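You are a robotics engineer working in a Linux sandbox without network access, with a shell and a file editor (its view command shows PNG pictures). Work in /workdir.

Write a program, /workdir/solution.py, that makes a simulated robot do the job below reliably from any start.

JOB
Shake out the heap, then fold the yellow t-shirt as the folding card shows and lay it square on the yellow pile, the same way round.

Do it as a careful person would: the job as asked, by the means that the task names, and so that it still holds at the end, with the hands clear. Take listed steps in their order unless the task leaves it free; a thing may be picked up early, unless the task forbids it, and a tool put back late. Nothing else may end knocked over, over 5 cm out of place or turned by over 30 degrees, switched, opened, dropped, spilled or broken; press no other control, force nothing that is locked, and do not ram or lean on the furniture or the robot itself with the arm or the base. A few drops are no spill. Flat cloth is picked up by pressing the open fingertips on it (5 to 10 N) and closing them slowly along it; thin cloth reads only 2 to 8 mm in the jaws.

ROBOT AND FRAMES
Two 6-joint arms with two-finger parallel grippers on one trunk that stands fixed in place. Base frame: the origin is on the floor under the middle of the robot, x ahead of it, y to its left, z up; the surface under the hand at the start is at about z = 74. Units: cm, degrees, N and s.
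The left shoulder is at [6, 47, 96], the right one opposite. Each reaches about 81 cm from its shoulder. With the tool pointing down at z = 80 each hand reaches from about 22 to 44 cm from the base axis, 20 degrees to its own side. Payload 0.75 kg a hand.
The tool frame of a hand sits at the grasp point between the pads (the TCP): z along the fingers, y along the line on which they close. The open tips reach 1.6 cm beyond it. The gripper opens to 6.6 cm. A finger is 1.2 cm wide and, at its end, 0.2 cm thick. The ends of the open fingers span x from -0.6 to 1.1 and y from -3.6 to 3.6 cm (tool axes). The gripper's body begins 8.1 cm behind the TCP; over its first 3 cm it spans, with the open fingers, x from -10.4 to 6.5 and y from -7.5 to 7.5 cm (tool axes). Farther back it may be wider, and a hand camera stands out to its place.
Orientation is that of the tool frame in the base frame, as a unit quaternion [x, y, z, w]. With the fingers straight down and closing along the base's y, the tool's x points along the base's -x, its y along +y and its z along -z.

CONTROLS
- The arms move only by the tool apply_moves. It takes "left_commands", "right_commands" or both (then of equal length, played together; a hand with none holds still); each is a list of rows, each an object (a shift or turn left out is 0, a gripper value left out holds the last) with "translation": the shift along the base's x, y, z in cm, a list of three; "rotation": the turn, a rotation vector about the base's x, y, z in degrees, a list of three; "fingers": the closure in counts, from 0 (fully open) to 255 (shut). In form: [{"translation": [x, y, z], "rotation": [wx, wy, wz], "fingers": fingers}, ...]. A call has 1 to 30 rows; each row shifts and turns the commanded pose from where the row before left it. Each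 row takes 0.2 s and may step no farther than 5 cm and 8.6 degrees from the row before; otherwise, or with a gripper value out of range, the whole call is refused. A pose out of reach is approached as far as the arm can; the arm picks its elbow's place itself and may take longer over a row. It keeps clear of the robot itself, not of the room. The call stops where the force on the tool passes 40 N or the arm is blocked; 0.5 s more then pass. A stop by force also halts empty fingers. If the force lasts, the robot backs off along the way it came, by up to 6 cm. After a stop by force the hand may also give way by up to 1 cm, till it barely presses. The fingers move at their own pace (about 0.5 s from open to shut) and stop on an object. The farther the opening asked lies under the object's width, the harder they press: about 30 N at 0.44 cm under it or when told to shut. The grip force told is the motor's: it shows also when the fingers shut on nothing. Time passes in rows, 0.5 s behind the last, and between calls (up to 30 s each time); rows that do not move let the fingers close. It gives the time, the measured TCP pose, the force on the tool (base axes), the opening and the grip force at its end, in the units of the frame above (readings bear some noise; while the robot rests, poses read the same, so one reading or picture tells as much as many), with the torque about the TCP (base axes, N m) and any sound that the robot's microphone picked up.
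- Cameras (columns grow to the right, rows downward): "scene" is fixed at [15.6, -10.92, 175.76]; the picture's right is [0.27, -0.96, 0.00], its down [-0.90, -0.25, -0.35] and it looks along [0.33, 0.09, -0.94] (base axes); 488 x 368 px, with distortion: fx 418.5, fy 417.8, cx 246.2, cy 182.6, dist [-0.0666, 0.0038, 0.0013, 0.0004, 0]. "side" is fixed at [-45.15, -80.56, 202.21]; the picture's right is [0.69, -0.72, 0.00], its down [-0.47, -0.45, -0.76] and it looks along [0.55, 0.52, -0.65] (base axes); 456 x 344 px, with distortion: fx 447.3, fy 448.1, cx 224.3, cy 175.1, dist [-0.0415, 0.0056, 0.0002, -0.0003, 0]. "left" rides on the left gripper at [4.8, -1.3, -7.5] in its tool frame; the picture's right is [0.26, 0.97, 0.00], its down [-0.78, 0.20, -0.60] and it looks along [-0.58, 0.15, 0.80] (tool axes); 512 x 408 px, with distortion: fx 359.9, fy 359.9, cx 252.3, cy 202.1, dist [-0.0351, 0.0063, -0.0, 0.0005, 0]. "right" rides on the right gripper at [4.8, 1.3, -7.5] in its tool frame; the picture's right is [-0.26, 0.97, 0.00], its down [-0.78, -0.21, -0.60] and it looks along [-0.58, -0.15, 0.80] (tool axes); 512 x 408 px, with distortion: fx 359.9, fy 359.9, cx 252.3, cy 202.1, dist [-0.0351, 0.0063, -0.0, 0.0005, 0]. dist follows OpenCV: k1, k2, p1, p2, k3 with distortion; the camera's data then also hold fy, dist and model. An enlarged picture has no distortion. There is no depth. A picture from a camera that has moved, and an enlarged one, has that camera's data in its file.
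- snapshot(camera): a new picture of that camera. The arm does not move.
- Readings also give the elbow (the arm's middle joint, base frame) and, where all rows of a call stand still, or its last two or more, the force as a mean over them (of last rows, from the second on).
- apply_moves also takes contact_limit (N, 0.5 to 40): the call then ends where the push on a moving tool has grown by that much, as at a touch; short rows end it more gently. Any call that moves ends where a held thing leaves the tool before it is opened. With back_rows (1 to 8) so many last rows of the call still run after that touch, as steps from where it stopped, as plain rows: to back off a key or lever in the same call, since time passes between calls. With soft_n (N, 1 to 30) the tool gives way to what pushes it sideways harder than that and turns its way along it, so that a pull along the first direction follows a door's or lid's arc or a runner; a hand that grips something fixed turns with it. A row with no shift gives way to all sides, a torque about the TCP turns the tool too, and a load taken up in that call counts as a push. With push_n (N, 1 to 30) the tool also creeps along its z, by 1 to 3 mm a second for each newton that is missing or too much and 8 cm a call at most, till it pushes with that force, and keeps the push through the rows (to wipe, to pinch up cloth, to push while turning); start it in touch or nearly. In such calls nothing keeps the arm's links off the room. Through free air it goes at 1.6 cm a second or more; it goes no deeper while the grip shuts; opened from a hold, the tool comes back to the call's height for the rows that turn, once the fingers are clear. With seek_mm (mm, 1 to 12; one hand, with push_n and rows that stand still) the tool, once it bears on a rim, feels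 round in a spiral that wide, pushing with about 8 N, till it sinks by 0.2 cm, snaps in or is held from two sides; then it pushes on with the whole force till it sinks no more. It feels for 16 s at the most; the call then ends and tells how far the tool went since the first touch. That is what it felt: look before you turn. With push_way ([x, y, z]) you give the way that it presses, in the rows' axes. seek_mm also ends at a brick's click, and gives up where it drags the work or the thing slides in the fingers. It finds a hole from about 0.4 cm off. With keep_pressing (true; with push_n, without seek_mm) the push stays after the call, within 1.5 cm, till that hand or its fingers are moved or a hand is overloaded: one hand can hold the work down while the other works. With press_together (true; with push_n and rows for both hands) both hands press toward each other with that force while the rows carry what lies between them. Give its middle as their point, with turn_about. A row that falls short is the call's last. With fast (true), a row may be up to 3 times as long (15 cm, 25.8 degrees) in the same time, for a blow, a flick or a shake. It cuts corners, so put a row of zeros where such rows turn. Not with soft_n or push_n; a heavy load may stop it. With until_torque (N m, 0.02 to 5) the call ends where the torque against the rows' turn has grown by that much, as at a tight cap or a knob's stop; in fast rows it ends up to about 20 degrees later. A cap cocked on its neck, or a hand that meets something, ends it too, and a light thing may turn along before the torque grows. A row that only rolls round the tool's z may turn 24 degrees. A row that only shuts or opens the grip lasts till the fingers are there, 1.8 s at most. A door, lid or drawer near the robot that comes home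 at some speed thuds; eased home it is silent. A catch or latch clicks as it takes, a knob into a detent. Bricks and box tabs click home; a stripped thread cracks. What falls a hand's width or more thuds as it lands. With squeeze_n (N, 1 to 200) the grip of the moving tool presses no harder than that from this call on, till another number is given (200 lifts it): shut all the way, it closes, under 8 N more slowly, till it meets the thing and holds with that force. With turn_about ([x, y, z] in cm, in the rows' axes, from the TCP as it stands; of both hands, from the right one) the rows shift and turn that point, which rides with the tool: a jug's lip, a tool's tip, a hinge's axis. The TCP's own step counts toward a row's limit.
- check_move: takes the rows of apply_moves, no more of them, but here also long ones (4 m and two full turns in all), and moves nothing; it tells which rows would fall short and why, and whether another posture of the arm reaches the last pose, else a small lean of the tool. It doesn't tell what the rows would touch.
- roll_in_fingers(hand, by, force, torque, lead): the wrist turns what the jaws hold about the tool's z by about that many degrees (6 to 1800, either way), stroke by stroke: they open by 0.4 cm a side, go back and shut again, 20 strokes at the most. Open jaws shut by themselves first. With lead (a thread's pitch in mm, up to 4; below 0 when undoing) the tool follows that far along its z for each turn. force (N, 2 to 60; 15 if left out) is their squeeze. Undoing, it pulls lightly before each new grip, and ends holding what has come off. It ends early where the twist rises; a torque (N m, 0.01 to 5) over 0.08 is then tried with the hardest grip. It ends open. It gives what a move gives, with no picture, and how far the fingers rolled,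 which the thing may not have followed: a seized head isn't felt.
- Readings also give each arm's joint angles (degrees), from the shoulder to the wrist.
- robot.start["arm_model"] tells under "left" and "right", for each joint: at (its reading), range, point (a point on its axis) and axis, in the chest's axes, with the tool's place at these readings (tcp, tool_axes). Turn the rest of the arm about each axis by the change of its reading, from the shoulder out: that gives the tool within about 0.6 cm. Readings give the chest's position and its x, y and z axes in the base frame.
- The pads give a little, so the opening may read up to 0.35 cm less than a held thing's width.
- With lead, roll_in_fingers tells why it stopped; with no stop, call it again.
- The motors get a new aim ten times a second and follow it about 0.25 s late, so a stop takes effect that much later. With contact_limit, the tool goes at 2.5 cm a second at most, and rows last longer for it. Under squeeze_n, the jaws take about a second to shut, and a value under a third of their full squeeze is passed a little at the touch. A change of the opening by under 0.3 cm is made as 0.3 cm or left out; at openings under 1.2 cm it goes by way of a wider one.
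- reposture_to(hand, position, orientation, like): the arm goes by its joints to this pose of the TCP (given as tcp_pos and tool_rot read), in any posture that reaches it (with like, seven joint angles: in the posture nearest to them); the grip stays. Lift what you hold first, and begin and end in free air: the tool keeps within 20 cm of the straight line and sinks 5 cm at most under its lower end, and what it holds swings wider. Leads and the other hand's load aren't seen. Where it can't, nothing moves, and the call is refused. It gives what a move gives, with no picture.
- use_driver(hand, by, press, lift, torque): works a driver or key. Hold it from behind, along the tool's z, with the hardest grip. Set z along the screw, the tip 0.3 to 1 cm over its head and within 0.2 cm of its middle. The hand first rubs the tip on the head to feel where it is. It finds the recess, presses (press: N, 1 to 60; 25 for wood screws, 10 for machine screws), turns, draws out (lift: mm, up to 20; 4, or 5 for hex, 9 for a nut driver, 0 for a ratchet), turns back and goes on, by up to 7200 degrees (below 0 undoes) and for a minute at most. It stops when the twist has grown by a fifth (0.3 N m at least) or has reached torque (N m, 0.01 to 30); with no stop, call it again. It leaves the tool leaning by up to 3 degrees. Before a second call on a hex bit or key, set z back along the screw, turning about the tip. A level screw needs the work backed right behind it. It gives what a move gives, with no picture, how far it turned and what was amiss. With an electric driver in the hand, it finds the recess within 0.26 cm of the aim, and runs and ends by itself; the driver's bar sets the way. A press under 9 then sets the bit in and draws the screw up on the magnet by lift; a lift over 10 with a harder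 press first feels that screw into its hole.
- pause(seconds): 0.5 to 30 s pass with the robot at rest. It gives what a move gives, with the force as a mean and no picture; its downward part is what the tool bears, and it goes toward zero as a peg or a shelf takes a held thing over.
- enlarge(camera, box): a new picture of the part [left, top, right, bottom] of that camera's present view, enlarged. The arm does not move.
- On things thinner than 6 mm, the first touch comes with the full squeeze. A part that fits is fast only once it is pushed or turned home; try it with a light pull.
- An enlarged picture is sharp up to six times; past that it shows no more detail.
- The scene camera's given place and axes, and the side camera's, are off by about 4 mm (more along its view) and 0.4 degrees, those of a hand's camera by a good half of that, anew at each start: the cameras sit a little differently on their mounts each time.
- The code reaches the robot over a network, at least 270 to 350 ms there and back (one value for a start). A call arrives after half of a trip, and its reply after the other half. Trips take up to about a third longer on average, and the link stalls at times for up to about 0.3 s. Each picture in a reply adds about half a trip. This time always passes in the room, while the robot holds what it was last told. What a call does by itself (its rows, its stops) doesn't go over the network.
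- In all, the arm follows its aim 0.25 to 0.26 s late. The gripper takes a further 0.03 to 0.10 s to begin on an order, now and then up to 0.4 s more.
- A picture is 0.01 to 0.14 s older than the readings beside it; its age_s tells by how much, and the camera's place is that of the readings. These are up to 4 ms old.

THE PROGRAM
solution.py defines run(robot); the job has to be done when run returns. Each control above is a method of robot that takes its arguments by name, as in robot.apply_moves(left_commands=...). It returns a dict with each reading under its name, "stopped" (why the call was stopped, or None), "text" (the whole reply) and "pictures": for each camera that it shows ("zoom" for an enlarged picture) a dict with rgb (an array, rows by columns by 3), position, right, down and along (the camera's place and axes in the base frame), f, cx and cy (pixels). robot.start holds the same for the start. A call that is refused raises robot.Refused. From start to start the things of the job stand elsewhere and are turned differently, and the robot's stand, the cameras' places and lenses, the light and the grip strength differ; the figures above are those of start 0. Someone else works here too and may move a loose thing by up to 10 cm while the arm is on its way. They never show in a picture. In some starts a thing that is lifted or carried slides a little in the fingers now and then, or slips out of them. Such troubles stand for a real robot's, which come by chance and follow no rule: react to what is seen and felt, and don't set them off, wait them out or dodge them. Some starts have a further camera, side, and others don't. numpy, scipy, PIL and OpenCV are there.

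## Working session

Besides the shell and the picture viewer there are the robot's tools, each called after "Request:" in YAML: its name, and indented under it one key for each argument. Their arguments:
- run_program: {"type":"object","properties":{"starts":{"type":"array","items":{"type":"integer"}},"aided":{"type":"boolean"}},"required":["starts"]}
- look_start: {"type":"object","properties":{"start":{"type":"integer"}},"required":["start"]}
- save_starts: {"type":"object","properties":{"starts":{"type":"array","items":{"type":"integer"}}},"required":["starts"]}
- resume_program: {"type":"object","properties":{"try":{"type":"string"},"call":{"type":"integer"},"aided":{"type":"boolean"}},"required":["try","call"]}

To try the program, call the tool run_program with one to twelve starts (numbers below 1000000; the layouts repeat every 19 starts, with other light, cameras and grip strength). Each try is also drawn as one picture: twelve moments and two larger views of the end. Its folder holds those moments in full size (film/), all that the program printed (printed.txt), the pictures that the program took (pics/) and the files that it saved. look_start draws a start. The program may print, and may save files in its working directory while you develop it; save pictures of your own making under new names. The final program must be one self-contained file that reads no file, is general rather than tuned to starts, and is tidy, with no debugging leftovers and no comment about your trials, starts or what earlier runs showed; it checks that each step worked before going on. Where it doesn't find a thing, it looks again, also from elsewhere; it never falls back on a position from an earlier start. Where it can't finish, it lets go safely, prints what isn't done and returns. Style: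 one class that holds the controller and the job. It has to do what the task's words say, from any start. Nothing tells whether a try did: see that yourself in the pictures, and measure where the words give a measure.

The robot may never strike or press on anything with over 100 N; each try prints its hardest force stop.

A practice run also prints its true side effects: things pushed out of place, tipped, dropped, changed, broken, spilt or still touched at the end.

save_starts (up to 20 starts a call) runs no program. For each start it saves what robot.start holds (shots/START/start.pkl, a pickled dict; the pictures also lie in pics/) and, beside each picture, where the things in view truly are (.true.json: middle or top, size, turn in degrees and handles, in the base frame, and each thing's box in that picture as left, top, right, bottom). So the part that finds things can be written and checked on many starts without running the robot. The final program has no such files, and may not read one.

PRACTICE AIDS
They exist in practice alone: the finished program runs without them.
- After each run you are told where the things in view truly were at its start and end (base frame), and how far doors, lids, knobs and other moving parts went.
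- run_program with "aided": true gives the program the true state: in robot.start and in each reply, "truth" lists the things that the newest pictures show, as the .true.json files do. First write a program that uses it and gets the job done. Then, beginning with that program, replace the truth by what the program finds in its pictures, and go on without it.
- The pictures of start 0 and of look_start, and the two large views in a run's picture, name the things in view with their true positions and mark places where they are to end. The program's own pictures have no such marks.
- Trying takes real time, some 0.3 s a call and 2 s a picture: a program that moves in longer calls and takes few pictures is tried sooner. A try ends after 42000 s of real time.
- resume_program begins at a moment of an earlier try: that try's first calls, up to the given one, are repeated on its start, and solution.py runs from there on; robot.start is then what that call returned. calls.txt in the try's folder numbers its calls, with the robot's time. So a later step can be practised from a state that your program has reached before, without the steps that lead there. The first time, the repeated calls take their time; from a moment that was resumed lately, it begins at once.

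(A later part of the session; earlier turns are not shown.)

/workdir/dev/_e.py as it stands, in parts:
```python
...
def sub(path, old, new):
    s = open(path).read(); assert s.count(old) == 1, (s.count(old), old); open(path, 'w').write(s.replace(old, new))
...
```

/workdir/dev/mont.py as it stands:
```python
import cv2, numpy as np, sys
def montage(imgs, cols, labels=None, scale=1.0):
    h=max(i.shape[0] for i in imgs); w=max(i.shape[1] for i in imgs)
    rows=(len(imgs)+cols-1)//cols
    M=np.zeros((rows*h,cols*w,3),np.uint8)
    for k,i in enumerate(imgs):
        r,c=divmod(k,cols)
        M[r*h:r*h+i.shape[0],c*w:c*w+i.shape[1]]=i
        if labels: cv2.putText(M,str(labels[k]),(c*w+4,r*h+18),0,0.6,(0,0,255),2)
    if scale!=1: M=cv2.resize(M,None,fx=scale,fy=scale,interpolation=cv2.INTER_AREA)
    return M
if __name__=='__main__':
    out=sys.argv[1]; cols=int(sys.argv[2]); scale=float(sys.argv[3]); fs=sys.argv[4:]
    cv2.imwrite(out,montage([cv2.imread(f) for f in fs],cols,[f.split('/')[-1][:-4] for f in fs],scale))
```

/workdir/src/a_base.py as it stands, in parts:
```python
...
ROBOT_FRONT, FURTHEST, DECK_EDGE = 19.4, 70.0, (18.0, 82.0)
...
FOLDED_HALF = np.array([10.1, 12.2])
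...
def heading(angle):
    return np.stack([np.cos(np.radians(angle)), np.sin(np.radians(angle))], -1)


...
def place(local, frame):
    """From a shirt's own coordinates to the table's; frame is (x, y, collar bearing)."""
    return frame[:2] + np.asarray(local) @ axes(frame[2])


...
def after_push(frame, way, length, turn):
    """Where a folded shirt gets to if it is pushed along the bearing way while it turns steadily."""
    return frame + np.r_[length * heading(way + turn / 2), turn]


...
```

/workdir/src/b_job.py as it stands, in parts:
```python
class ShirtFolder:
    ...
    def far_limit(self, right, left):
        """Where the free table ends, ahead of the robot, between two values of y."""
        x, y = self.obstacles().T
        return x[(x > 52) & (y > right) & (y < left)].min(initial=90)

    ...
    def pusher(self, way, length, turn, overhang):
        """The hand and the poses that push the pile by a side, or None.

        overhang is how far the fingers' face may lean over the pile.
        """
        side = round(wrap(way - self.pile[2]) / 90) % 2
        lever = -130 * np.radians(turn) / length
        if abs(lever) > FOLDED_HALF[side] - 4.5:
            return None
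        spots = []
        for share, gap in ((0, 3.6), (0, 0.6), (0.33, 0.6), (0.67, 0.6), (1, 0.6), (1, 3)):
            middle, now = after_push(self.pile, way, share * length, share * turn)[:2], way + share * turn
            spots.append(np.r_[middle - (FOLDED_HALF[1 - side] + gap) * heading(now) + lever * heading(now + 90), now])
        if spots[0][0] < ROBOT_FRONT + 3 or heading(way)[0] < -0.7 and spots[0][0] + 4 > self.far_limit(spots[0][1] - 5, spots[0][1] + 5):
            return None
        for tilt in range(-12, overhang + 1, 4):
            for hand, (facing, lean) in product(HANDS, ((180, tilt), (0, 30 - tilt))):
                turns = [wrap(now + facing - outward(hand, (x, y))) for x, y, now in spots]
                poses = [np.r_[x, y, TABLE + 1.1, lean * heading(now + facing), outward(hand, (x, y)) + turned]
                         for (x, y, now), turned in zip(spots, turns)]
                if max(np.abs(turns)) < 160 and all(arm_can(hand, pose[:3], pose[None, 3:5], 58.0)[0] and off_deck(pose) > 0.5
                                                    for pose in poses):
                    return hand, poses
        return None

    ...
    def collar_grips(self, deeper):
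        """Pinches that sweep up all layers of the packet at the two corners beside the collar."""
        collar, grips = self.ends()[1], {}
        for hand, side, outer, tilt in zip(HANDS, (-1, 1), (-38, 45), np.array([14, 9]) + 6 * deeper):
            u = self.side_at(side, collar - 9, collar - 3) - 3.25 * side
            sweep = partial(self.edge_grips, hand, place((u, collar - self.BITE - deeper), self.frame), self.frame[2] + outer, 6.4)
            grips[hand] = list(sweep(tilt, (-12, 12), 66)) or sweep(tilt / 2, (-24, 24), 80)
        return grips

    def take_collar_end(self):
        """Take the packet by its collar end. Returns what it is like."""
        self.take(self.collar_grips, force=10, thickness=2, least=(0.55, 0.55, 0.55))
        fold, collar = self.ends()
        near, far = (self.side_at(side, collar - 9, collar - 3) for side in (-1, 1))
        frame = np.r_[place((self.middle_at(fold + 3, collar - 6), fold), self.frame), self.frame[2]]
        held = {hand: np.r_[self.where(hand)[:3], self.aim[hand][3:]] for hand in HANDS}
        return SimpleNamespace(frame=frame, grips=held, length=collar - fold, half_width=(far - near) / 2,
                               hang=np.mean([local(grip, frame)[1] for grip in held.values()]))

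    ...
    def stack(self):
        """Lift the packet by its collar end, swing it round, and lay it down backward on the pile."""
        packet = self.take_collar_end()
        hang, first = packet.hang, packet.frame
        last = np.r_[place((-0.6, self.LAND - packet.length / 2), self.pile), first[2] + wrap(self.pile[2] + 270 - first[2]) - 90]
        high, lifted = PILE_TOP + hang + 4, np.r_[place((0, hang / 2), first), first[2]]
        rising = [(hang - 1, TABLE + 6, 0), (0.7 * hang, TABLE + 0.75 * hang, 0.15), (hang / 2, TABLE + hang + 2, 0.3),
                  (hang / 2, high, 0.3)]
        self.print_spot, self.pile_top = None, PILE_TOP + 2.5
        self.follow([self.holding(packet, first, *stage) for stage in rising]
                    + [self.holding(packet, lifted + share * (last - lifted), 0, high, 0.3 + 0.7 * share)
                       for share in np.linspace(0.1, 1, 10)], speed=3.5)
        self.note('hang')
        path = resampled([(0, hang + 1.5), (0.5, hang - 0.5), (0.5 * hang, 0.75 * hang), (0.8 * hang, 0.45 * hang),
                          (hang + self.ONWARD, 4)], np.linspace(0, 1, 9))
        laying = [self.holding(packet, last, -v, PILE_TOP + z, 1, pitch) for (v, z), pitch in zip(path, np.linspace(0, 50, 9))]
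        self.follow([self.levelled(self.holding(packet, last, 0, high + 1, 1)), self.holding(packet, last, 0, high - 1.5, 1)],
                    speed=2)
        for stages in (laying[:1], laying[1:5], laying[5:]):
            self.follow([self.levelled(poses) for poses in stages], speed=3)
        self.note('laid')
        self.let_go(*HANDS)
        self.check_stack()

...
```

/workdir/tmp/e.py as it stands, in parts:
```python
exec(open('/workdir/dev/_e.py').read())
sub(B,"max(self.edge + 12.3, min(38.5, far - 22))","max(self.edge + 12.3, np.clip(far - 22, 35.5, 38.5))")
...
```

```bash
cd /workdir && cat dev/wrap.py dev/v3.py dev/build.sh dev/_e.py dev/off.py; ls runs | tail -30; df -h /workdir | tail -1
```

```text
# ================================================================ development only
import re, copy, os, time, pickle, traceback, functools
class TimeUp(Exception): pass
LOG = open('log.txt', 'w', buffering=1)
def say(*a): print(*a, file=LOG)
CLEAR = 'mock' in os.getcwd()
_expect = expect
def expect(condition, complaint):
    if not condition: say('!! EXPECT', complaint)
    if not (SOFT and any(w in complaint for w in SOFT)): _expect(condition, complaint)
def print(*a, file=None):
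    import builtins
    builtins.print(*(a if file else ('!!', *a)), file=LOG)
    if not file: builtins.print(*a)
def r1(v): return np.round(np.asarray(v, float), 1).tolist()

class Dev(ShirtFolder):
    def __init__(self, robot):
        self.t0, self.n, self.nv, self.phase, self.T, self.looks = time.time(), 0, 0, 'start', None, []
        self.states, self.memo = {}, {}
        self.cams = {c: dict({k: v for k, v in p.items() if k != 'rgb'}, shape=p['rgb'].shape) for c, p in robot.start['pictures'].items() if c in ('scene', 'side')}
        robot.start['pictures'].setdefault('scene', dict(position=[15, -11, 176]))
        super().__init__(robot)
    def call(self, control, **kw):
        if time.time() - self.t0 > WALL: raise TimeUp()
        r = super().call(control, **kw); self.n += 1
        if control not in ('snapshot', 'enlarge') and self.phase != 'calibrate':
            n = len(kw.get('left_commands') or kw.get('right_commands') or [])
            say(f"[{self.n}] {self.phase} {n}r{' push' if 'push_n' in kw else ''} wall {time.time()-self.t0:.0f} t {r['time_s']}", r['stopped'] or '', ' | '.join(l for l in r['text'].splitlines() if l.strip() and not re.match(r'(time_s|left_|right_|chest)', l))[:300] if not r['stopped'] else '')
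            if CLEAR and len(self.held) == 2: say('      clear', round(clearance(*(bulk(h, self.reading(h)) for h in HANDS)), 1))
            for h in HANDS:
                if h + '_commands' in kw:
                    say('    ', h[0], r1(self.where(h)), 'err', r1((self.reading(h) - self.sent[h])[:3]), 'F', r[h + '_contact_force'], 'w', r[h + '_gripper_width'], 'q', np.round(r[h + '_joint angles']).astype(int).tolist())
        for t in r.get('truth') or []:
            if t['name'] == 'yellow t-shirt': self.T = t
        if r.get('truth'): self.truth = r['truth']
        self.keep()
        return r
    KEEP = ('errors', 'aim', 'sent', 'held', 'edge', 'right_limit', 'frame', 'pile', 'pile_was', 'pile_top', 'print_spot', 'side_shift', 'cams', 'T', 'memo')
    def keep(self):
        self.states[self.n] = copy.deepcopy({k: getattr(self, k, None) for k in self.KEEP})
        if self.free is not None: self.states['free'] = np.packbits(self.free)
        pickle.dump(self.states, open('states.pkl', 'wb'))
    def load(self, folder, n):
        all_ = pickle.load(open(f'/workdir/runs/{folder}/states.pkl', 'rb'))
        self.__dict__.update(all_[n]); self.n = n; self.free = np.unpackbits(all_['free']).reshape(GRID_SHAPE) > 0
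        if CLEAR:
            for h in HANDS:
                R = orientation(self.sent[h]); self.robot.r[h + '_tcp_pos'] = (self.sent[h][:3] - FINGERTIP * R.apply(UP)).tolist(); self.robot.r[h + '_tool_rot'] = R.as_quat().tolist()
            self.state = self.robot.r
        self.scene = dict(self.cams['scene'], rgb=np.zeros(self.cams['scene']['shape'], np.uint8))
    def hand_pic(self, tag, hand):
        cv2.imwrite(f'z_{tag}_{hand}.png', self.snapshot(hand)['rgb'][:, :, ::-1])
    def look(self, *others):
        super().look(*others)
        self.nv += 1; self.lookname = f'v{self.nv:02d}_{self.phase}'
        if self.T: say('  look', self.lookname, self.n, 'T', self.T['own_corners'], 'neck', self.T['neck'], 'open', self.T['lies_open'], 'top', self.T['top_z'], 'pile', None if self.pile is None else r1(self.pile))
        else: say('  look', self.lookname, self.n, 'pile', None if self.pile is None else r1(self.pile))
        self.looks.append(dict(name=self.lookname, call=self.n, T=self.T, truth=getattr(self, 'truth', None), rim=self.rim.astype(np.float32), frame=None if self.frame is None else self.frame.copy(), pile=self.pile, held={h: self.where(h) for h in self.held}, grips=[],
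                               pic={k: v for k, v in self.scene.items() if k != 'rgb'}))
        cv2.imwrite(self.lookname + '.png', self.scene['rgb'][:, :, ::-1])
        if self.side_shift is not None: cv2.imwrite('m' + self.lookname + '.jpg', self.view.rgb[:, :, ::-1])
        self.dump(); self.keep()
    def dump(self): pickle.dump(self.looks, open('looks.pkl', 'wb'))
    flips, MINFLIPS = 0, 0
    def choose_frame(self):
        r = super().choose_frame(); say('  plan', r1(self.frame), r1(r)); return r
    def spread_out(self): self.flips = 0; super().spread_out()
    def fit_frame(self, beyond):
        ok = super().fit_frame(beyond)
        if beyond > 0: return ok
        self.flips += 1; self.looks[-1]['frame'] = self.misfit[1].copy(); self.dump()
        say('  ready', ok, 'flip', self.flips, 'area', int(self.shirt.sum() / 25), 'purple', r1((self.view.purple & shrink(self.shirt, 2)).sum() / 25), 'misfit', r1(self.misfit[0]), r1(self.misfit[1]), 'truth', r1(local(self.T['own_corners'], self.misfit[1])) if self.T else '')
        return ok
    def check_stack(self):
        pile_closeup('stack')(self)
        own = local(GRID[largest(top_view(self.scene, self.pile_top).purple & (norm(GRID - self.pile[:2]) < 15))], self.pile)
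        say('  print', r1(len(own) / 25), r1(own.mean(0)) if len(own) else None)
        super().check_stack()
    def find_free_table(self): super().find_free_table(); say('  side shift', self.side_shift, 'right', self.right_limit)
    def side_line(self, side):
        e = super().side_line(side); say('  line', side, r1(e[0]), r1(e[1]), {h: r1(local(self.where(h), self.frame)) for h in self.held}); return e
    def ends(self):
        e = super().ends(); say('  ends', r1(e), 'sides', r1([self.side_at(s, e[0] + 3, e[1] - 4) for s in (-1, 1)])); return e
    def note(self, tag):
        p = np.mean([self.where(h)[:3] for h in self.held], 0)
        if tag == 'down': say('  down gap', r1(self.gap()), {h: r1(local(self.where(h), self.frame)) for h in HANDS}, 'frame', r1(self.frame), 'misfit', r1(self.misfit[0]))
        elif tag == 'hung': self.closeup(f'hung{self.n}', p[:2], 32, p[2] - 20, ('side',)); self.look(); say('  hung', {h: r1(self.where(h)[:3]) for h in HANDS}, self.T and self.T['own_corners'])
        else:
            say('  at', tag, {h: r1(np.r_[local(self.where(h), self.pile), self.where(h)[2]]) for h in HANDS}, [self.width(h) for h in HANDS])
            self.closeup(f'{tag}{self.n}', p[:2] if tag == 'hang' else self.pile, 22, p[2] - 10 if tag == 'hang' else PILE_TOP, ('scene', 'side'))
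    def draw_strip(self, hem, collar):
        h = super().draw_strip(hem, collar); say('  drawn', r1(hem), r1(collar), 'height', r1(h), 'frame', r1(self.frame)); return h
    def pinch(self, grips, *a):
        say('  pinch', {h: r1(g.pose) for h, g in grips.items()}, [r1(g.opening) for g in grips.values()]); self.looks[-1]['grips'] += [(g.pose + g.opening / 2 * g.sweep, g.opening) for g in grips.values()]; self.dump()
        super().pinch(grips, *a)
        say('  widths', [self.width(h) for h in grips], {h: r1(self.where(h)[:2] - g.pose[:2]) for h, g in grips.items()}, 'gap', r1(self.gap()))
    def calibrate(self):
        super().calibrate(); say('  errors', r1(np.degrees(self.errors[:10])), r1(self.errors[10:13]), r1(np.degrees(self.errors[13:])), 'edge', self.edge, 'right', self.right_limit)
    def pusher(self, *a):
        p = super().pusher(*a)
        if p: say('  push', r1(a), p[0], r1(p[1][0]))
        return p
    def closeup(self, tag, centre, half=20, z=TABLE, cams=('scene',)):
        for cam in cams:
            if cam not in self.cams: continue
            ref = self.cams[cam]
            uv = project(ref, [at(np.asarray(centre)[:2] + (i * half, j * half), z) for i, j in ((1, 0), (-1, 0), (0, 1), (0, -1))]); H, W = ref['shape'][:2]
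            lo = np.clip(uv.min(0), 0, [W - 8, H - 8]); hi = np.clip(uv.max(0), lo + 8, [W, H])
            p = self.call('enlarge', camera=cam, box=[int(lo[0]), int(lo[1]), int(hi[0]), int(hi[1])])['pictures']['zoom']
            cv2.imwrite(f'z_{tag}_{cam}.png', p['rgb'][:, :, ::-1]); pickle.dump({k: v for k, v in p.items() if k != 'rgb'}, open(f'z_{tag}_{cam}.pkl', 'wb'))

def phase(name):
    inner = getattr(Dev, name)
    @functools.wraps(inner)
    def wrapped(self, *a, **k):
        outer, self.phase = self.phase, name
        say('==', name, 'call', self.n, 'wall', round(time.time() - self.t0), 't', self.state['time_s'])
        try:
            result = inner(self, *a, **k)
            if name in AFTER: AFTER[name](self)
            return result
        finally: self.phase = outer
    setattr(Dev, name, wrapped)
def shirt_closeup(tag, half): return lambda s: s.closeup(f'{tag}{s.n}', GRID[s.shirt].mean(0), half, cams=('scene',))
def pile_closeup(tag): return lambda s: (s.closeup(f'{tag}{s.n}', s.pile, 20, PILE_TOP, ('scene', 'side')), s.look(), say('  TRUTH', [{k: t[k] for k in t if k != 'box'} for t in getattr(s, 'truth', None) or [] if 'yellow' in t['name']]))
AFTER = {'lay_face_down': shirt_closeup('near', 28), 'fold_far_side': shirt_closeup('far', 28), 'fold_hem': shirt_closeup('hem', 20)}
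_find_sleeve = find_sleeve
def find_sleeve(shirt, *a):
    t = time.process_time(); s = _find_sleeve(shirt, *a); say('  sleeve', s and (r1(s.tip), s.side, s.collar), round(time.process_time() - t, 2)); return s
for _n in ('survey', 'calibrate', 'shake_out', 'take_side', 'take_loose_corner', 'hang_and_trail', 'hang_and_drape', 'spread_out', 'turn_over', 'lay_face_down', 'fold_far_side', 'make_room', 'fold_hem', 'fetch_pile', 'stack', 'return_pile', 'clear_pile', 'lay_aside'):
    phase(_n)

def run(robot):
    start = int(os.getcwd().split('start')[-1]) if 'start' in os.getcwd() else 0
    d = Dev(robot); var = variant(start); d.__dict__.update(var); say('variant', var)
    try: main(d)
    except TimeUp: say('!! TIME UP')
    except RuntimeError as e: say('!! FAILED', e)
    except Exception: say('!! ' + traceback.format_exc())
    say('== end', 'call', d.n, 'wall', round(time.time() - d.t0), 't', d.state['time_s'])

WALL = 6900
SOFT = ()
def variant(start): return {}
def main(d):
    if not d.succeeds(d.survey): return
    for attempt in range(MOST_ATTEMPTS):
        say('## attempt', attempt)
        if d.succeeds(d.attempt):
            d.succeeds(d.return_pile); say('## DONE', 'wall', round(time.time() - d.t0), 'pile off', r1(pile_distance(d.pile_was[0], d.pile)) if d.pile_was else 0)
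            pile_closeup('end')(d)
            if time.time() - d.t0 > 5200: return
            d.print_spot = None
#!/bin/bash
cd /workdir && cat src/a_base.py src/b_job.py dev/wrap.py dev/$1.py > solution.py && python -m py_compile solution.py && echo built $1
import re
def sub(path, old, new):
    s = open(path).read(); assert s.count(old) == 1, (s.count(old), old); open(path, 'w').write(s.replace(old, new))
def between(path, start, end, new):
    s = open(path).read(); assert s.count(start) == 1, (s.count(start), start); i = s.index(start); j = s.index(end, i + 1)
    open(path, 'w').write(s[:i] + new + s[j:])
A, B, W = '/workdir/src/a_base.py', '/workdir/src/b_job.py', '/workdir/dev/wrap.py'
"""Offline: rebuild the controller's state at a saved look. f=restore(run,k,name)"""
import sys; sys.path.insert(0,'/workdir/dev')
from rev import *
exec(open('/workdir/src/b_job.py').read())
def restore(run,k,name):
    L=[L for L in looks(run,k) if re.search(name,L['name'])][0] if isinstance(name,str) else name
    st=pickle.load(open(f'/workdir/shots/{k if k<38 else k%19}/start.pkl','rb'))
    class R: start=st
    f=ShirtFolder(R); all_=pickle.load(open(f'/workdir/runs/{run}_start{k}/states.pkl','rb'))
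    f.__dict__.update(all_[L['call']]); f.free=np.unpackbits(all_['free']).reshape(GRID_SHAPE)>0
    sc=pic(run,k,L); f.snapshot=lambda c: sc
    f.look(); f.L=L; f.all=all_
    return f
041_start29
041_start30
041_start31
041_start33
041_start34
041_start37
042_start39
042_start41
042_start42
042_start43
042_start46
042_start47
042_start49
042_start50
042_start54
042_start55
042_start56
042_start7
043_start57
043_start58
043_start59
043_start62
043_start63
043_start64
043_start66
043_start67
043_start68
043_start71
043_start72
043_start83
/dev/vda        252G  3.8G   78G   5% /
```

```bash
cd /workdir && grep -n "push \|## \|!! \|== \(fetch\|return\|make\)" runs/043_start58/log.txt | grep -v "r push" | cut -c1-200; grep "look v.*\(fetch\|return\|make\|survey\)" runs/043_start58/log.txt | sed 's/T .*pile/pile/' ; cat tmp/pu.py; cat tmp/sum.py; cat dev/rev.py
```

```text
10:## attempt 0
87:== make_room call 99 wall 2090 t 164.2
88:  push [100.0, 3.5, 0.0, 24.0] left [49.1, 8.9, 75.1, 0.0, -0.0, -80.0]
228:== fetch_pile call 147 wall 3861 t 277.1
229:  push [192.5, 8.0, -16.0, 24.0] left [62.0, 24.9, 75.1, 7.8, 1.7, 12.5]
278:== return_pile call 169 wall 4703 t 317.9
279:## DONE wall 4703 pile off 11.8
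282:## attempt 1
379:!! TIME UP
  look v01_survey 2 pile [46.7, 22.4, 10.5]
  look v08_make_room 103 pile [45.6, 25.9, 12.5]
  look v17_fetch_pile 151 pile [35.9, 24.2, 3.0]
import sys; sys.path.insert(0,'/workdir/dev')
from rev import *
import ast
for run in sys.argv[1].split(','):
  for k in starts(run):
    pile=None;push=None
    for l in open(f'runs/{run}_start{k}/log.txt'):
        if l.startswith('=='): ph=l.split()[1]
        if l.startswith('  push'): push=l
        m=re.search(r'look.* pile (\[.*\])',l)
        if m:
            new=np.array(ast.literal_eval(m.group(1)))
            if push:
                a,b=re.findall(r'\[.*?\]',push); a=ast.literal_eval(a); b=ast.literal_eval(b)
                e=after_push(pile,*a[:3]); d=new-e; w=a[0]+a[2]/2
                side=int(round(wrap(a[0]-pile[2])/90))%4
                facing=abs(wrap(b[5]-a[0]))>90
                print(side,ph[:5],run,k,'LR'['right' in push],'cam' if facing else 'mot','lean',round(float(np.array(b[3:5])@heading(a[0]))),'len',a[1],'turn',a[2],'| over',round(d[:2]@heading(w),1),'lat',round(d[:2]@heading(w+90),1),'dturn',round(d[2],1),'start x',b[0])
            pile=new;push=None
import sys,re,glob
run=sys.argv[1]
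short={'take_loose_corner':'L','hang_and_trail':'T','hang_and_drape':'D','spread_out':'S','turn_over':'F','fold_far_side':'far','fold_hem':'hem','stack':'stack','clear_pile':'clear','lay_aside':'aside'}
for k in sorted(int(p.split('start')[-1]) for p in glob.glob(f'/workdir/runs/{run}_start*')):
    out=[]
    for l in open(f'/workdir/runs/{run}_start{k}/log.txt'):
        w=l.split()
        if l.startswith('==') and w[1] in short: out.append(short[w[1]])
        elif l.startswith('  ready'): out[-1]+='+' if w[1]=='True' else '-'
        elif l.startswith('  widths'): out.append('('+re.search(r'\[(.*?)\]',l).group(1).replace(' ','')+')')
        elif l.startswith('  push'): out.append('p')
        elif l.startswith('!! A step'): out.append('!!'+l.split(':')[1].strip()+'\n     ')
        elif l.startswith('## DONE'): out.append(l.strip()+'\n     ')
        elif l.startswith('!!') and 'EXPECT' not in l: out.append(l.strip())
    print(k,f'[{k%19}]',' '.join(out))
"""Review helpers: python dev/rev.py RUN pattern [starts...] -> tmp/a.png"""
import sys,pickle,glob,os,re; sys.path.insert(0,'/workdir/dev')
from mont import montage
exec(open('/workdir/src/a_base.py').read())
def looks(run,k): return pickle.load(open(f'/workdir/runs/{run}_start{k}/looks.pkl','rb'))
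def starts(run): return sorted(int(p.split('start')[-1]) for p in glob.glob(f'/workdir/runs/{run}_start*'))
def pic(run,k,L): return dict(L['pic'],rgb=cv2.imread(f"/workdir/runs/{run}_start{k}/{L['name']}.png")[:,:,::-1].copy())
def zpic(path): return dict(pickle.load(open(path[:-4]+'.pkl','rb')),rgb=cv2.imread(path)[:,:,::-1].copy())
def ortho(p,box,px=5,z=TABLE+.4):
    x1,x0,y1,y0=box; X,Y=np.meshgrid(np.arange(x1,x0,-1/px),np.arange(y1,y0,-1/px),indexing='ij')
    uv=project(p,np.dstack([X,Y,np.full(X.shape,z)])).astype(np.float32)
    return cv2.remap(p['rgb'],uv[...,0],uv[...,1],cv2.INTER_CUBIC)[:,:,::-1].copy(),lambda q:np.round((np.array([y1,x1])-np.asarray(q,float)[...,1::-1])*px).astype(np.int32)
def draw(run,k,L,box=(75,15,25,-55),px=4,rim=True,outline=True):
    o,c=ortho(pic(run,k,L),box,px)
    if rim:
        for q in c(L['rim'])[::2]:
            if 0<=q[0]<o.shape[1] and 0<=q[1]<o.shape[0]: o[q[1],q[0]]=(255,0,0)
    if outline and L['frame'] is not None and re.search('lay_face|fold|turn_over',L['name']):
        lo=-10.1 if re.search('fold|turn',L['name']) else -99; hi=10.1 if re.search('far|hem',L['name']) else 99
        cv2.polylines(o,[c(place(np.clip(OUTLINE,(lo,-99),(hi,99)),L['frame']))],True,(0,255,0),1)
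    if L['T']:
        for p,col in zip(L['T']['own_corners'],[(0,160,0),(0,90,0),(255,255,0),(0,120,255)]): cv2.circle(o,tuple(c(p).tolist()),4,col,1)
    for g,op in L['grips']: cv2.line(o,*(tuple(c(g[:2]+s*op/2*heading(g[5]+90)).tolist()) for s in(1,-1)),(0,0,255),2)
    for g in L['held'].values(): cv2.drawMarker(o,tuple(c(g).tolist()),(255,255,255),cv2.MARKER_CROSS,8)
    return o
if __name__=='__main__':
    run,pat=sys.argv[1:3]; ks=[int(a) for a in sys.argv[3:]] or starts(run); ims=[];lab=[]
    for k in ks:
        for L in looks(run,k):
            if re.search(pat,L['name']): ims.append(draw(run,k,L,px=float(os.environ.get('PX',4)))); lab.append(f"{k} {L['name'][:3]} {L['name'][4:][-9:]}")
    cv2.imwrite('/workdir/tmp/a.png',montage(ims,int(os.environ.get('COLS',6)),lab,1)); print(len(ims))
```

```bash
cd /workdir && python tmp/sum.py 043 | cut -c1-420
```

```text
57 [0] L (0.66) T (0.24) D (0.43) S F (0.28,0.21)+ F (0.27,0.27)+ far (0.24,0.36) hem (0.39,0.41) p stack (0.62,0.85) p ## DONE wall 5070 pile off 1.0
      clear (0.64) aside L (0.77) T (0.39) D (0.32) T (0.6) D !! TIME UP
58 [1] L (0.48) T (0.41) D (0.3) S p F (0.33,0.41)+ F (0.18,0.37)+ far (0.3,0.3) hem (0.59,0.44) p stack (0.7,0.63) ## DONE wall 4703 pile off 11.8
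      clear (0.63) aside L (0.07) (0.33) T T (0.67) D (0.78) S !! TIME UP
59 [2] L (0.7) T !!the shirt is not to be seen.
      aside L (0.67) T !!the shirt is not to be seen.
      aside L (0.53) T !!the shirt is not to be seen.
      aside L (0.59) T !!the shirt is not to be seen.
      aside L (0.7) T !!the shirt is not to be seen.
      aside L (0.28) T (0.0) (0.22) D (0.31) T !!the shirt is not to be seen.
      aside L (0.22) T (0.5) D !! TIME UP
62 [5] L (0.65) T (0.31) D (0.31) S F (0.4,0.25)+ F (0.34,0.25)+ far (0.34,0.34) hem (0.37,0.34) p p stack (0.56,0.71) p p ## DONE wall 4939 pile off 2.0
      clear (0.81) aside L (0.4) T (0.15) D (0.43) S (0.28) S !! TIME UP
63 [6] L (0.66) T (0.58) D (0.56) S F (0.24,0.24)+ F (0.24,0.26)+ far (0.34,0.4) hem (0.66,0.56) p stack (0.48,0.76) (0.48) (0.5) !!the fingers did not catch the cloth.
      aside p L (0.52) T (0.5) D (0.36) D !! TIME UP
64 [7] L (0.7) aside (0.66) T (0.18) D (0.22) S F (0.34,0.24)+ F (0.24,0.4)+ far (0.3,0.36) hem (0.4,0.24) (0.24) p p p stack (0.56,0.66) p p p ## DONE wall 5335 pile off 2.5
     
66 [9] L (0.65) T T (0.44) D (0.31) S (0.31) S (0.44) S !!the shirt did not come to lie open.
      L (0.39) T (0.7) D (0.34) S (0.7) S (0.36) S !!the shirt did not come to lie open.
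      L (0.26) T !! TIME UP
67 [10] L (0.83) T (0.68) D (0.42) S F (0.54,0.37)- F (0.46,0.42)- !!the shirt stays rumpled.
      L (0.36) T (0.24) D (0.66) S F (0.2,0.53)- F (0.2,0.29)+ far (0.36,0.39) hem (0.78,0.54) p p stack (0.53,0.82) !! TIME UP
68 [11] L (0.74) T (0.31) D (0.66) S p F (0.35,0.43)- F (0.2,0.27)- !!the shirt stays rumpled.
      L (0.59) T (0.43) D (0.35) T (0.35) D (0.39) D (0.35) S F (0.51,0.27) !! TIME UP
71 [14] L (0.51) T (0.34) D (0.31) S p F (0.17,0.24)- F (0.31,0.27)- !!the shirt stays rumpled.
      L (0.41) T (0.17) D (0.44) S F (0.37,0.24)- F (0.44,0.27)- !!the shirt stays rumpled.
      L (0.34) T (0.24) D (0.31) S F (0.37,0.48) !! TIME UP
72 [15] L (0.7) T (0.32) D (0.51) S F (0.53,0.27)+ F (0.36,0.34)+ far (0.23,0.4) hem (0.61,0.3) p stack (0.78,0.87) p ## DONE wall 4677 pile off 0.7
      clear (0.51) aside L (0.32) T (0.7) D (0.38) T (0.44) D !! TIME UP
83 [7] L (0.27) T T (0.51) D (0.43) S (0.16) S (0.39) S !!the shirt did not come to lie open.
      L (0.51) T (0.31) D (0.55) T (0.23) D (0.43) S (0.2) S !!a move was stopped (stopped in row 18 (left hand)
      aside L (0.35) T !! TIME UP
```

```bash
cd /workdir && cat tmp/en.py tmp/so.py; python tmp/en.py; grep -h "TRUTH" runs/043_start57/log.txt | head -1 | cut -c1-1500
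```

```text
import sys; sys.path.insert(0,'/workdir/dev')
from rev import *
ims=[];lab=[]
for run in sys.argv[1].split(','):
  for cam in('scene','side'):
    for k in starts(run):
      for f in sorted(glob.glob(f'runs/{run}_start{k}/z_end*_{cam}.png')):
        im=cv2.imread(f); s=340/max(im.shape[:2]); ims.append(cv2.resize(im,None,fx=s,fy=s,interpolation=cv2.INTER_AREA)); lab.append(f'{run} {k}')
cv2.imwrite('tmp/a.png',montage(ims,int(os.environ.get('COLS',5)),lab,1))
"""Stack close-ups, turned square to the pile: python tmp/so.py RUN,RUN [z]"""
import sys; sys.path.insert(0,'/workdir/dev')
from rev import *
ims=[];lab=[]; z=float(sys.argv[2]) if len(sys.argv)>2 else 79.6; px=int(os.environ.get('PX',11))
U,V=np.meshgrid(np.arange(16,-16,-1/px),np.arange(17,-17,-1/px))
def warp(p,pile,z):
    P=place(np.dstack([U,V]),pile); uv=project(p,np.dstack([P,np.full(U.shape,z)])).astype(np.float32)
    return cv2.remap(p['rgb'],uv[...,0],uv[...,1],cv2.INTER_CUBIC)[:,:,::-1].copy()
c=lambda q:np.round((np.array([16,17])-np.asarray(q,float))*px).astype(np.int32)
for run in sys.argv[1].split(','):
  for k in starts(run):
    LL=looks(run,k)
    for f in sorted(glob.glob(f'/workdir/runs/{run}_start{k}/z_stack*_scene.png')):
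        n=int(re.search(r'stack(\d+)',f).group(1)); prev=[L for L in LL if L['call']<n and not L['name'].endswith('_stack')][-1]; L=[L for L in LL if L['call']>n][0]
        if L['T']['centre'][2]<78: continue
        pile=prev['pile']; o=warp(zpic(f),pile,z)
        cv2.polylines(o,[c(np.array([(1,1),(1,-1),(-1,-1),(-1,1)])*(10.4,12.2))],True,(0,255,0),1)
        for q in local(np.array(L['T']['corners']),pile): cv2.circle(o,tuple(c(q).tolist()),3,(0,0,255),1)
        if not ims:
            r=warp(pic(run,k,prev),pile,77.6); cv2.polylines(r,[c(np.array([(1,1),(1,-1),(-1,-1),(-1,1)])*(10.4,12.2))],True,(0,255,0),1); ims.append(r); lab.append('pile')
        ims.append(o); lab.append(f"{run} {k} top {L['T']['top_z']}")
cv2.imwrite('/workdir/tmp/a.png',montage(ims,int(os.environ.get('COLS',5)),lab,1)); print(len(ims))
  TRUTH [{'name': 'yellow t-shirt', 'centre': [39.9, 19.9, 79.8], 'corners': [[29.6, 27.7, 80.6], [32.7, 7.7, 78.8], [53.6, 11.6, 78.4], [49.9, 30.0, 79.3]], 'top_z': 83.7, 'own_corners': [[50.0, 22.1, 80.6], [54.2, 16.0, 78.3], [42.3, 20.3, 78.8], [40.2, 17.7, 79.8]], 'lies_open': 0.25, 'neck': [48.6, 20.3, 82.4]}]Traceback (most recent call last):
  File "/workdir/tmp/en.py", line 4, in <module>
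    for run in sys.argv[1].split(','):
               ~~~~~~~~^^^
IndexError: list index out of range
```

```bash
cd /workdir && python tmp/en.py 043 && echo ok
```

```text
ok
```

View /workdir/tmp/a.png

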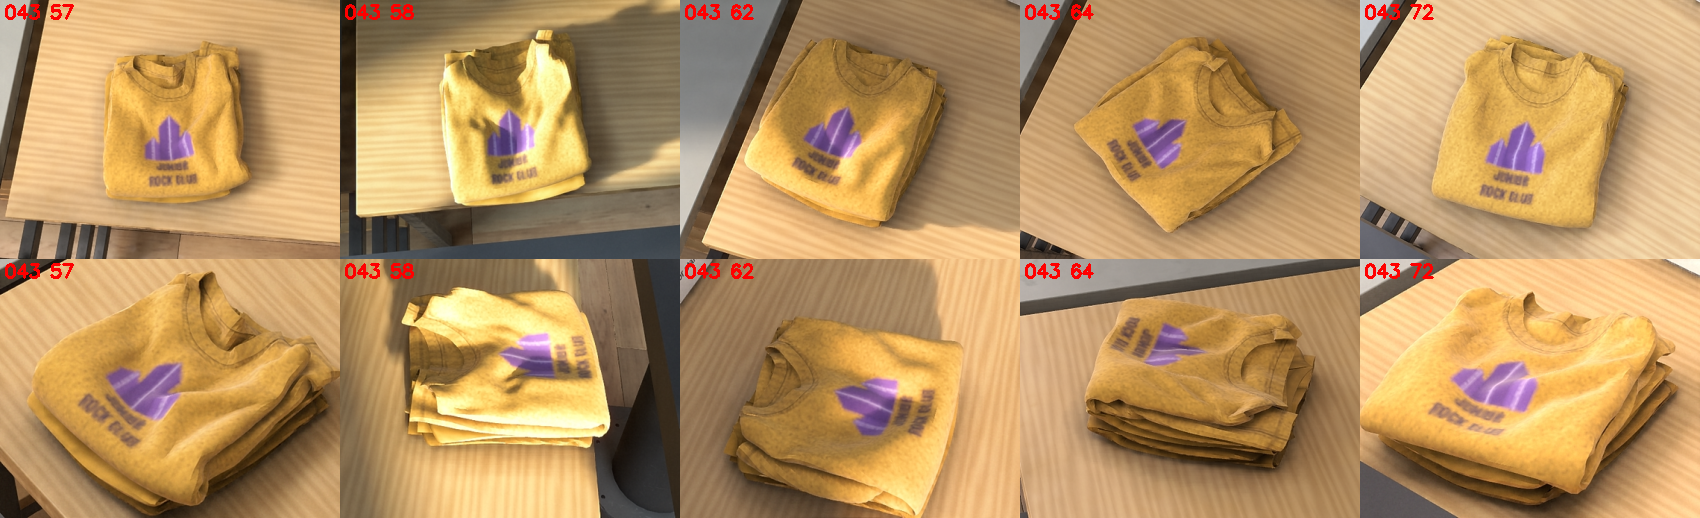

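```bash
cd /workdir && cp src/a_base.py dev/a_base_v3f.py && cp src/b_job.py dev/b_job_v3f.py && cp dev/wrap.py dev/wrap_v3f.py && python - <<'E'
exec(open('/workdir/dev/_e.py').read())
sub(B,'''        spots = []
        for share, gap in ((0, 3.6), (0, 0.6), (0.33, 0.6), (0.67, 0.6), (1, 0.6), (1, 3)):
            middle, now = after_push(self.pile, way, share * length, share * turn)[:2], way + share * turn
            spots.append(np.r_[middle - (FOLDED_HALF[1 - side] + gap) * heading(now) + lever * heading(now + 90), now])
        if spots[0][0] < ROBOT_FRONT + 3 or heading(way)[0] < -0.7 and spots[0][0] + 4 > self.far_limit(spots[0][1] - 5, spots[0][1] + 5):
            return None
''','''
        def spot(share, gap):
            middle, now = after_push(self.pile, way, share * length, share * turn)[:2], way + share * turn
            return np.r_[middle - (FOLDED_HALF[1 - side] + gap) * heading(now) + lever * heading(now + 90), now]

        touch = 0.6 - 1.1 * heading(way - self.pile[2])[0]
        first = spot(0, touch + (3 if spot(0, touch + 3)[0] > ROBOT_FRONT + 1.5 else 2.2))
        spots = [first, *(spot(share, touch) for share in (0, 0.33, 0.67, 1)), spot(1, touch + 2.4)]
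        if first[0] < ROBOT_FRONT + 0.9 or heading(way)[0] < -0.7 and first[0] + 3 > self.far_limit(first[1] - 5, first[1] + 5):
            return None
''')
sub(B,"np.array([14, 9]) + 6 * deeper","np.array([12.5, 9]) + 6 * deeper")
sub(B,"least=(0.55, 0.55, 0.55)","least=(0.47, 0.44, 0.4)")
sub(B,"place((-0.6, self.LAND","place((-0.3, self.LAND")
E
python tmp/pu.py 041,042,043 | sort | cut -c1-130; cat tmp/l3.py
```

```text
0 retur 041 21 L cam lean 4 len 15.5 turn 12.0 | over -0.0 lat 0.0 dturn 0.0 start x 22.7
0 retur 041 29 L cam lean 4 len 9.5 turn 0.0 | over -1.7 lat -0.3 dturn -3.0 start x 25.8
0 retur 041 30 L cam lean 4 len 2.0 turn 4.0 | over -2.0 lat 0.0 dturn -4.0 start x 27.3
0 retur 041 30 L cam lean 4 len 2.0 turn 4.0 | over -2.0 lat 0.0 dturn -4.0 start x 27.3
0 retur 041 30 L cam lean 4 len 2.0 turn 4.0 | over -2.0 lat 0.0 dturn -4.0 start x 27.3
0 retur 041 30 L cam lean 4 len 3.5 turn 4.0 | over -3.0 lat -0.2 dturn -3.5 start x 26.7
0 retur 041 30 L cam lean 4 len 3.5 turn 8.0 | over -3.0 lat -0.1 dturn -5.0 start x 26.0
0 retur 041 30 L cam lean 4 len 5.0 turn 0.0 | over 0.0 lat -0.0 dturn 0.0 start x 23.2
0 retur 042 46 L cam lean 4 len 6.5 turn -4.0 | over -0.9 lat 0.4 dturn -2.0 start x 23.1
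0 retur 043 62 L cam lean 4 len 6.5 turn -8.0 | over -1.4 lat -0.0 dturn 3.0 start x 22.5
0 retur 043 64 L cam lean 8 len 5.0 turn 0.0 | over -0.8 lat -0.1 dturn -1.5 start x 33.6
1 make_ 041 30 L cam lean 8 len 5.0 turn 0.0 | over -0.2 lat 0.7 dturn 1.5 start x 45.4
1 make_ 041 33 L cam lean 4 len 3.5 turn 0.0 | over 0.7 lat 0.7 dturn 1.0 start x 46.8
1 make_ 042 39 L cam lean -4 len 5.0 turn 0.0 | over 0.1 lat 0.7 dturn 2.5 start x 49.2
1 make_ 042 41 L cam lean 12 len 3.5 turn 0.0 | over -1.1 lat 0.3 dturn 3.0 start x 42.4
1 make_ 042 41 L cam lean 8 len 5.0 turn 0.0 | over -0.6 lat 0.6 dturn 5.0 start x 42.8
1 make_ 042 47 L cam lean -16 len 6.5 turn 0.0 | over 0.8 lat 0.9 dturn 5.0 start x 50.9
1 make_ 042 49 L cam lean 4 len 3.5 turn 0.0 | over -0.3 lat 0.8 dturn 2.5 start x 46.2
1 make_ 042 49 L cam lean 4 len 5.0 turn 0.0 | over 0.1 lat 0.9 dturn 1.0 start x 44.0
1 make_ 043 58 L cam lean 0 len 3.5 turn 0.0 | over 0.2 lat 0.5 dturn 2.5 start x 49.1
1 make_ 043 68 L cam lean 4 len 5.0 turn 0.0 | over -0.0 lat 1.0 dturn 3.0 start x 46.9
1 make_ 043 71 L cam lean -4 len 5.0 turn 0.0 | over 0.6 lat 0.9 dturn 4.5 start x 49.3
1 retur 041 34 L cam lean 12 len 5.0 turn 4.0 | over -0.2 lat 0.9 dturn 2.5 start x 40.8
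1 retur 041 37 L cam lean 12 len 8.0 turn 0.0 | over -0.5 lat 0.6 dturn 2.0 start x 37.8
1 retur 042 46 L cam lean 0 len 9.5 turn 12.0 | over -0.7 lat -0.3 dturn -3.5 start x 47.4
1 retur 042 50 L cam lean 12 len 17.0 turn 0.0 | over 0.2 lat 1.0 dturn 7.5 start x 39.5
1 retur 042 55 L cam lean 12 len 12.5 turn -12.0 | over 0.8 lat 1.4 dturn 13.5 start x 36.2
1 retur 042 56 L cam lean 12 len 12.5 turn -12.0 | over 0.3 lat 0.7 dturn 8.0 start x 40.3
1 retur 043 57 L cam lean 12 len 3.5 turn 0.0 | over -0.7 lat 0.2 dturn -1.5 start x 41.4
1 retur 043 62 L cam lean 12 len 20.0 turn 0.0 | over 0.9 lat 0.1 dturn 0.0 start x 41.4
1 retur 043 63 L cam lean 4 len 3.5 turn 8.0 | over 0.4 lat 0.1 dturn -2.5 start x 46.9
1 retur 043 64 L cam lean 12 len 14.0 turn 0.0 | over 0.0 lat 0.2 dturn 0.5 start x 35.8
1 retur 043 64 L cam lean 12 len 8.0 turn -24.0 | over -0.3 lat -0.7 dturn 1.0 start x 31.6
1 retur 043 72 L cam lean 12 len 6.5 turn 4.0 | over 0.0 lat 0.3 dturn 2.5 start x 41.6
2 fetch 041 21 L cam lean -20 len 14.0 turn -16.0 | over 1.3 lat 1.3 dturn 7.5 start x 66.8
2 fetch 041 26 L cam lean -12 len 6.5 turn 4.0 | over 1.4 lat -1.3 dturn -8.0 start x 62.7
2 fetch 041 29 L cam lean -20 len 8.0 turn 0.0 | over 0.6 lat -0.2 dturn 1.0 start x 64.0
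2 fetch 041 30 L cam lean 4 len 5.0 turn -4.0 | over 0.8 lat 0.6 dturn 4.0 start x 58.1
2 fetch 041 33 L cam lean -4 len 3.5 turn 0.0 | over 0.2 lat -0.3 dturn -1.0 start x 59.3
2 fetch 042 46 L cam lean -12 len 5.0 turn 0.0 | over 1.5 lat 0.6 dturn 6.5 start x 61.2
2 fetch 042 47 L cam lean -16 len 9.5 turn -12.0 | over 1.3 lat 0.6 dturn 4.0 start x 64.3
2 fetch 043 58 L cam lean -8 len 8.0 turn -16.0 | over 1.8 lat 0.9 dturn 6.5 start x 62.0
2 fetch 043 62 L cam lean -4 len 5.0 turn 8.0 | over 1.1 lat -0.2 dturn -0.5 start x 60.3
2 fetch 043 64 L cam lean -16 len 6.5 turn 0.0 | over 1.1 lat -1.6 dturn -4.5 start x 61.4
2 fetch 043 67 L cam lean -20 len 6.5 turn 4.0 | over 2.3 lat 0.7 dturn 5.0 start x 64.1
3 fetch 041 23 L cam lean 12 len 11.0 turn 0.0 | over -1.3 lat -0.4 dturn -10.0 start x 37.0
3 fetch 041 26 L cam lean 12 len 15.5 turn 0.0 | over -1.1 lat -0.8 dturn -8.0 start x 55.5
3 fetch 041 29 L cam lean 12 len 9.5 turn -24.0 | over 0.7 lat 1.2 dturn -0.5 start x 47.1
3 fetch 041 33 L cam lean 12 len 3.5 turn -8.0 | over -1.0 lat -0.5 dturn -2.0 start x 49.6
3 fetch 041 34 L cam lean 12 len 5.0 turn -4.0 | over 0.0 lat 0.3 dturn -2.0 start x 40.2
3 fetch 041 37 L cam lean 12 len 8.0 turn 0.0 | over -0.5 lat -0.3 dturn -3.5 start x 52.8
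3 fetch 042 41 L cam lean 12 len 5.0 turn -4.0 | over -0.2 lat 0.1 dturn 1.5 start x 40.6
3 fetch 042 46 L cam lean 12 len 9.5 turn -16.0 | over 0.4 lat 0.9 dturn 2.5 start x 44.2
3 fetch 042 49 L cam lean 12 len 5.0 turn -12.0 | over 0.1 lat 0.1 dturn 3.0 start x 45.4
3 fetch 042 50 L cam lean 12 len 17.0 turn 0.0 | over 0.0 lat -0.0 dturn 1.5 start x 38.9
3 fetch 042 55 L cam lean 12 len 12.5 turn 12.0 | over -0.6 lat 0.5 dturn 0.0 start x 38.8
3 fetch 042 56 L cam lean 12 len 12.5 turn 16.0 | over -0.7 lat -0.0 dturn -2.0 start x 50.7
3 fetch 043 57 L cam lean 12 len 3.5 turn 0.0 | over 0.0 lat 0.2 dturn -0.5 start x 39.2
3 fetch 043 62 L cam lean 12 len 21.5 turn -8.0 | over -1.4 lat -1.2 dturn -3.0 start x 46.9
3 fetch 043 63 L cam lean 12 len 3.5 turn -8.0 | over 0.1 lat 0.1 dturn -1.5 start x 47.8
3 fetch 043 64 L cam lean 12 len 17.0 turn -8.0 | over -1.0 lat -1.0 dturn -6.0 start x 55.5
3 fetch 043 64 L cam lean 12 len 8.0 turn 24.0 | over -0.7 lat 0.5 dturn 2.0 start x 41.3
3 fetch 043 67 L cam lean 12 len 9.5 turn -32.0 | over 0.5 lat 0.5 dturn 0.0 start x 47.6
3 fetch 043 72 L cam lean 12 len 6.5 turn -4.0 | over -0.2 lat 0.1 dturn 0.0 start x 39.2
3 retur 041 29 L cam lean 12 len 2.0 turn 4.0 | over -2.0 lat -0.0 dturn -3.5 start x 45.3
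3 retur 041 29 L cam lean 12 len 2.0 turn 4.0 | over -2.0 lat -0.0 dturn -4.0 start x 45.4
3 retur 041 29 L cam lean 12 len 2.0 turn 4.0 | over -2.0 lat -0.0 dturn -4.0 start x 45.4
3 retur 041 29 L cam lean 12 len 2.0 turn 4.0 | over -2.0 lat -0.0 dturn -4.0 start x 45.4
3 retur 041 30 L cam lean 12 len 3.5 turn 0.0 | over -0.3 lat -2.2 dturn -9.0 start x 41.4
3 retur 042 55 L cam lean 12 len 2.0 turn -4.0 | over -0.6 lat -0.1 dturn 2.0 start x 41.5
import sys; sys.path.insert(0,'/workdir/dev')
from off import *
ims=[];lab=[]
for run in sys.argv[1].split(','):
    for k in starts(run):
        LL=looks(run,k); names=[L['name'][4:] for L in LL]
        for i,L in enumerate(LL[:-1]):
            if names[i+1]=='turn_over' and names[i]!='turn_over':
                j=i+1
                while j<len(LL) and names[j]=='turn_over': j+=1
                if j==len(LL): continue
                ok=names[j].startswith('fold'); f=restore(run,k,L)
                corner,tip=f.far_corners(); sleeve=f.rim[norm(local(f.rim,f.frame)-tip)<13]
                if len(sleeve)<30: continue
                fr,mis=register(sleeve,traced(OUTLINE),np.r_[place(tip-SLEEVE_TIP,f.frame),f.frame[2]])
                us=np.arange(18,5,-2.); top=np.c_[us,np.interp(us,*HALF_OUTLINE[:5].T)]
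                d=sample(depth_in(f.shirt),place(top,fr))
                g=local(L['grips'][1][0],fr)
                tag=f"{run[1:]} {k} {'ok' if ok else 'BAD'}{(j-i-1)//2}"
                print(tag.ljust(12),round(fr[2]+90),round(np.median(mis),1),np.round(d,1).tolist(),np.round(g,1).tolist())
                if d[-2]<-1.6:
                    o=f.view.rgb[:,:,::-1].copy(); o=cv2.resize(o,None,fx=2,fy=2,interpolation=cv2.INTER_CUBIC)
                    cv2.polylines(o,[(to_cell(place(OUTLINE,fr))*2).astype(np.int32)],True,(0,255,0),1)
                    gg,op=L['grips'][1]; cv2.line(o,*(tuple((2*to_cell(gg[:2]+s*op/2*heading(gg[5]+90))).astype(int).tolist()) for s in(1,-1)),(0,0,255),2)
                    u,v=(2*to_cell(place((10,4),fr))).astype(int); ims.append(o[v-190:v+190,u-150:u+110]); lab.append(tag)
cv2.imwrite('tmp/a.png',montage(ims,6,lab,1))
```

```bash
cd /workdir && python - <<'E'
exec(open('/workdir/dev/_e.py').read())
sub(B,"first = spot(0, touch + (3 if spot(0, touch + 3)[0] > ROBOT_FRONT + 1.5 else 2.2))","first = spot(0, 3.6 if spot(0, 3.6)[0] > ROBOT_FRONT + 3 else touch + 2.3)")
sub(B,"first[0] + 3 > self.far_limit","first[0] + 4 > self.far_limit")
sub(B,"spot(1, touch + 2.4)","spot(1, 3)")
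E
ls tmp/*.py | tr '\n' ' '; grep -l "return_pile" tmp/*.py dev/*.py; cat shots/1/pics/*scene*.true.json | head -c 1800
```

```text
tmp/a.py tmp/b.py tmp/b_job_012.py tmp/c1.py tmp/c2.py tmp/cal.py tmp/cd.py tmp/cp.py tmp/cp2.py tmp/cs.py tmp/deck.py tmp/dr.py tmp/dr2.py tmp/e.py tmp/e1.py tmp/e2.py tmp/e3.py tmp/e4.py tmp/e5.py tmp/en.py tmp/ev.py tmp/fc.py tmp/fe.py tmp/fe2.py tmp/fit.py tmp/flips.py tmp/fr.py tmp/ft.py tmp/gl.py tmp/hm.py tmp/hm2.py tmp/hr.py tmp/hv.py tmp/l1.py tmp/l2.py tmp/l3.py tmp/lc.py tmp/m23.py tmp/m5.py tmp/mk.py tmp/odd.py tmp/p1.py tmp/p2.py tmp/p3.py tmp/p4.py tmp/p5.py tmp/p59.py tmp/p6.py tmp/pb.py tmp/pb2.py tmp/pb3.py tmp/pc.py tmp/pu.py tmp/r1.py tmp/r2.py tmp/r3.py tmp/reg.py tmp/reg2.py tmp/rt.py tmp/seq.py tmp/sh.py tmp/sl.py tmp/so.py tmp/sp.py tmp/sq.py tmp/st.py tmp/sum.py tmp/t1.py tmp/t2.py tmp/t3.py tmp/t4.py tmp/t5.py tmp/t6.py tmp/zz.py tmp/b_job_012.py
tmp/e3.py
tmp/e5.py
dev/b_job_v2.py
dev/b_job_v2b.py
dev/b_job_v3a.py
dev/b_job_v3b.py
dev/b_job_v3c.py
dev/b_job_v3d.py
dev/b_job_v3e.py
dev/b_job_v3f.py
dev/mock2.py
dev/v1.py
dev/v2.py
dev/v3.py
dev/wrap.py
dev/wrap_v2.py
dev/wrap_v3c.py
dev/wrap_v3f.py
{"time_s": 0.0, "things": [{"name": "yellow t-shirt", "centre": [46.6, -0.7, 77.5], "corners": [[34.8, -2.5, 74.3], [53.8, -6.9, 79.9], [55.6, 3.0, 77.1], [40.9, 10.2, 74.3]], "top_z": 84.3, "own_corners": [[51.2, -5.3, 74.1], [44.9, -2.4, 74.1], [43.4, 9.5, 74.1], [49.2, 3.1, 74.1]], "lies_open": 0.17, "neck": [48.0, 1.6, 81.6], "box": [280, 152, 339, 240]}, {"name": "folded yellow t-shirt", "centre": [46.7, 21.5, 77.1], "size": [21.5, 24.4, 2.1], "yaw": -80.0, "tilt": 0, "foot_top_z": [76.1, 78.1], "box": [178, 140, 259, 223]}, {"name": "folded yellow t-shirt", "centre": [47.8, 22.8, 75.0], "size": [21.5, 24.4, 2.1], "yaw":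 -83.0, "tilt": 0, "foot_top_z": [73.8, 76.2], "box": [179, 144, 193, 224]}]}
```

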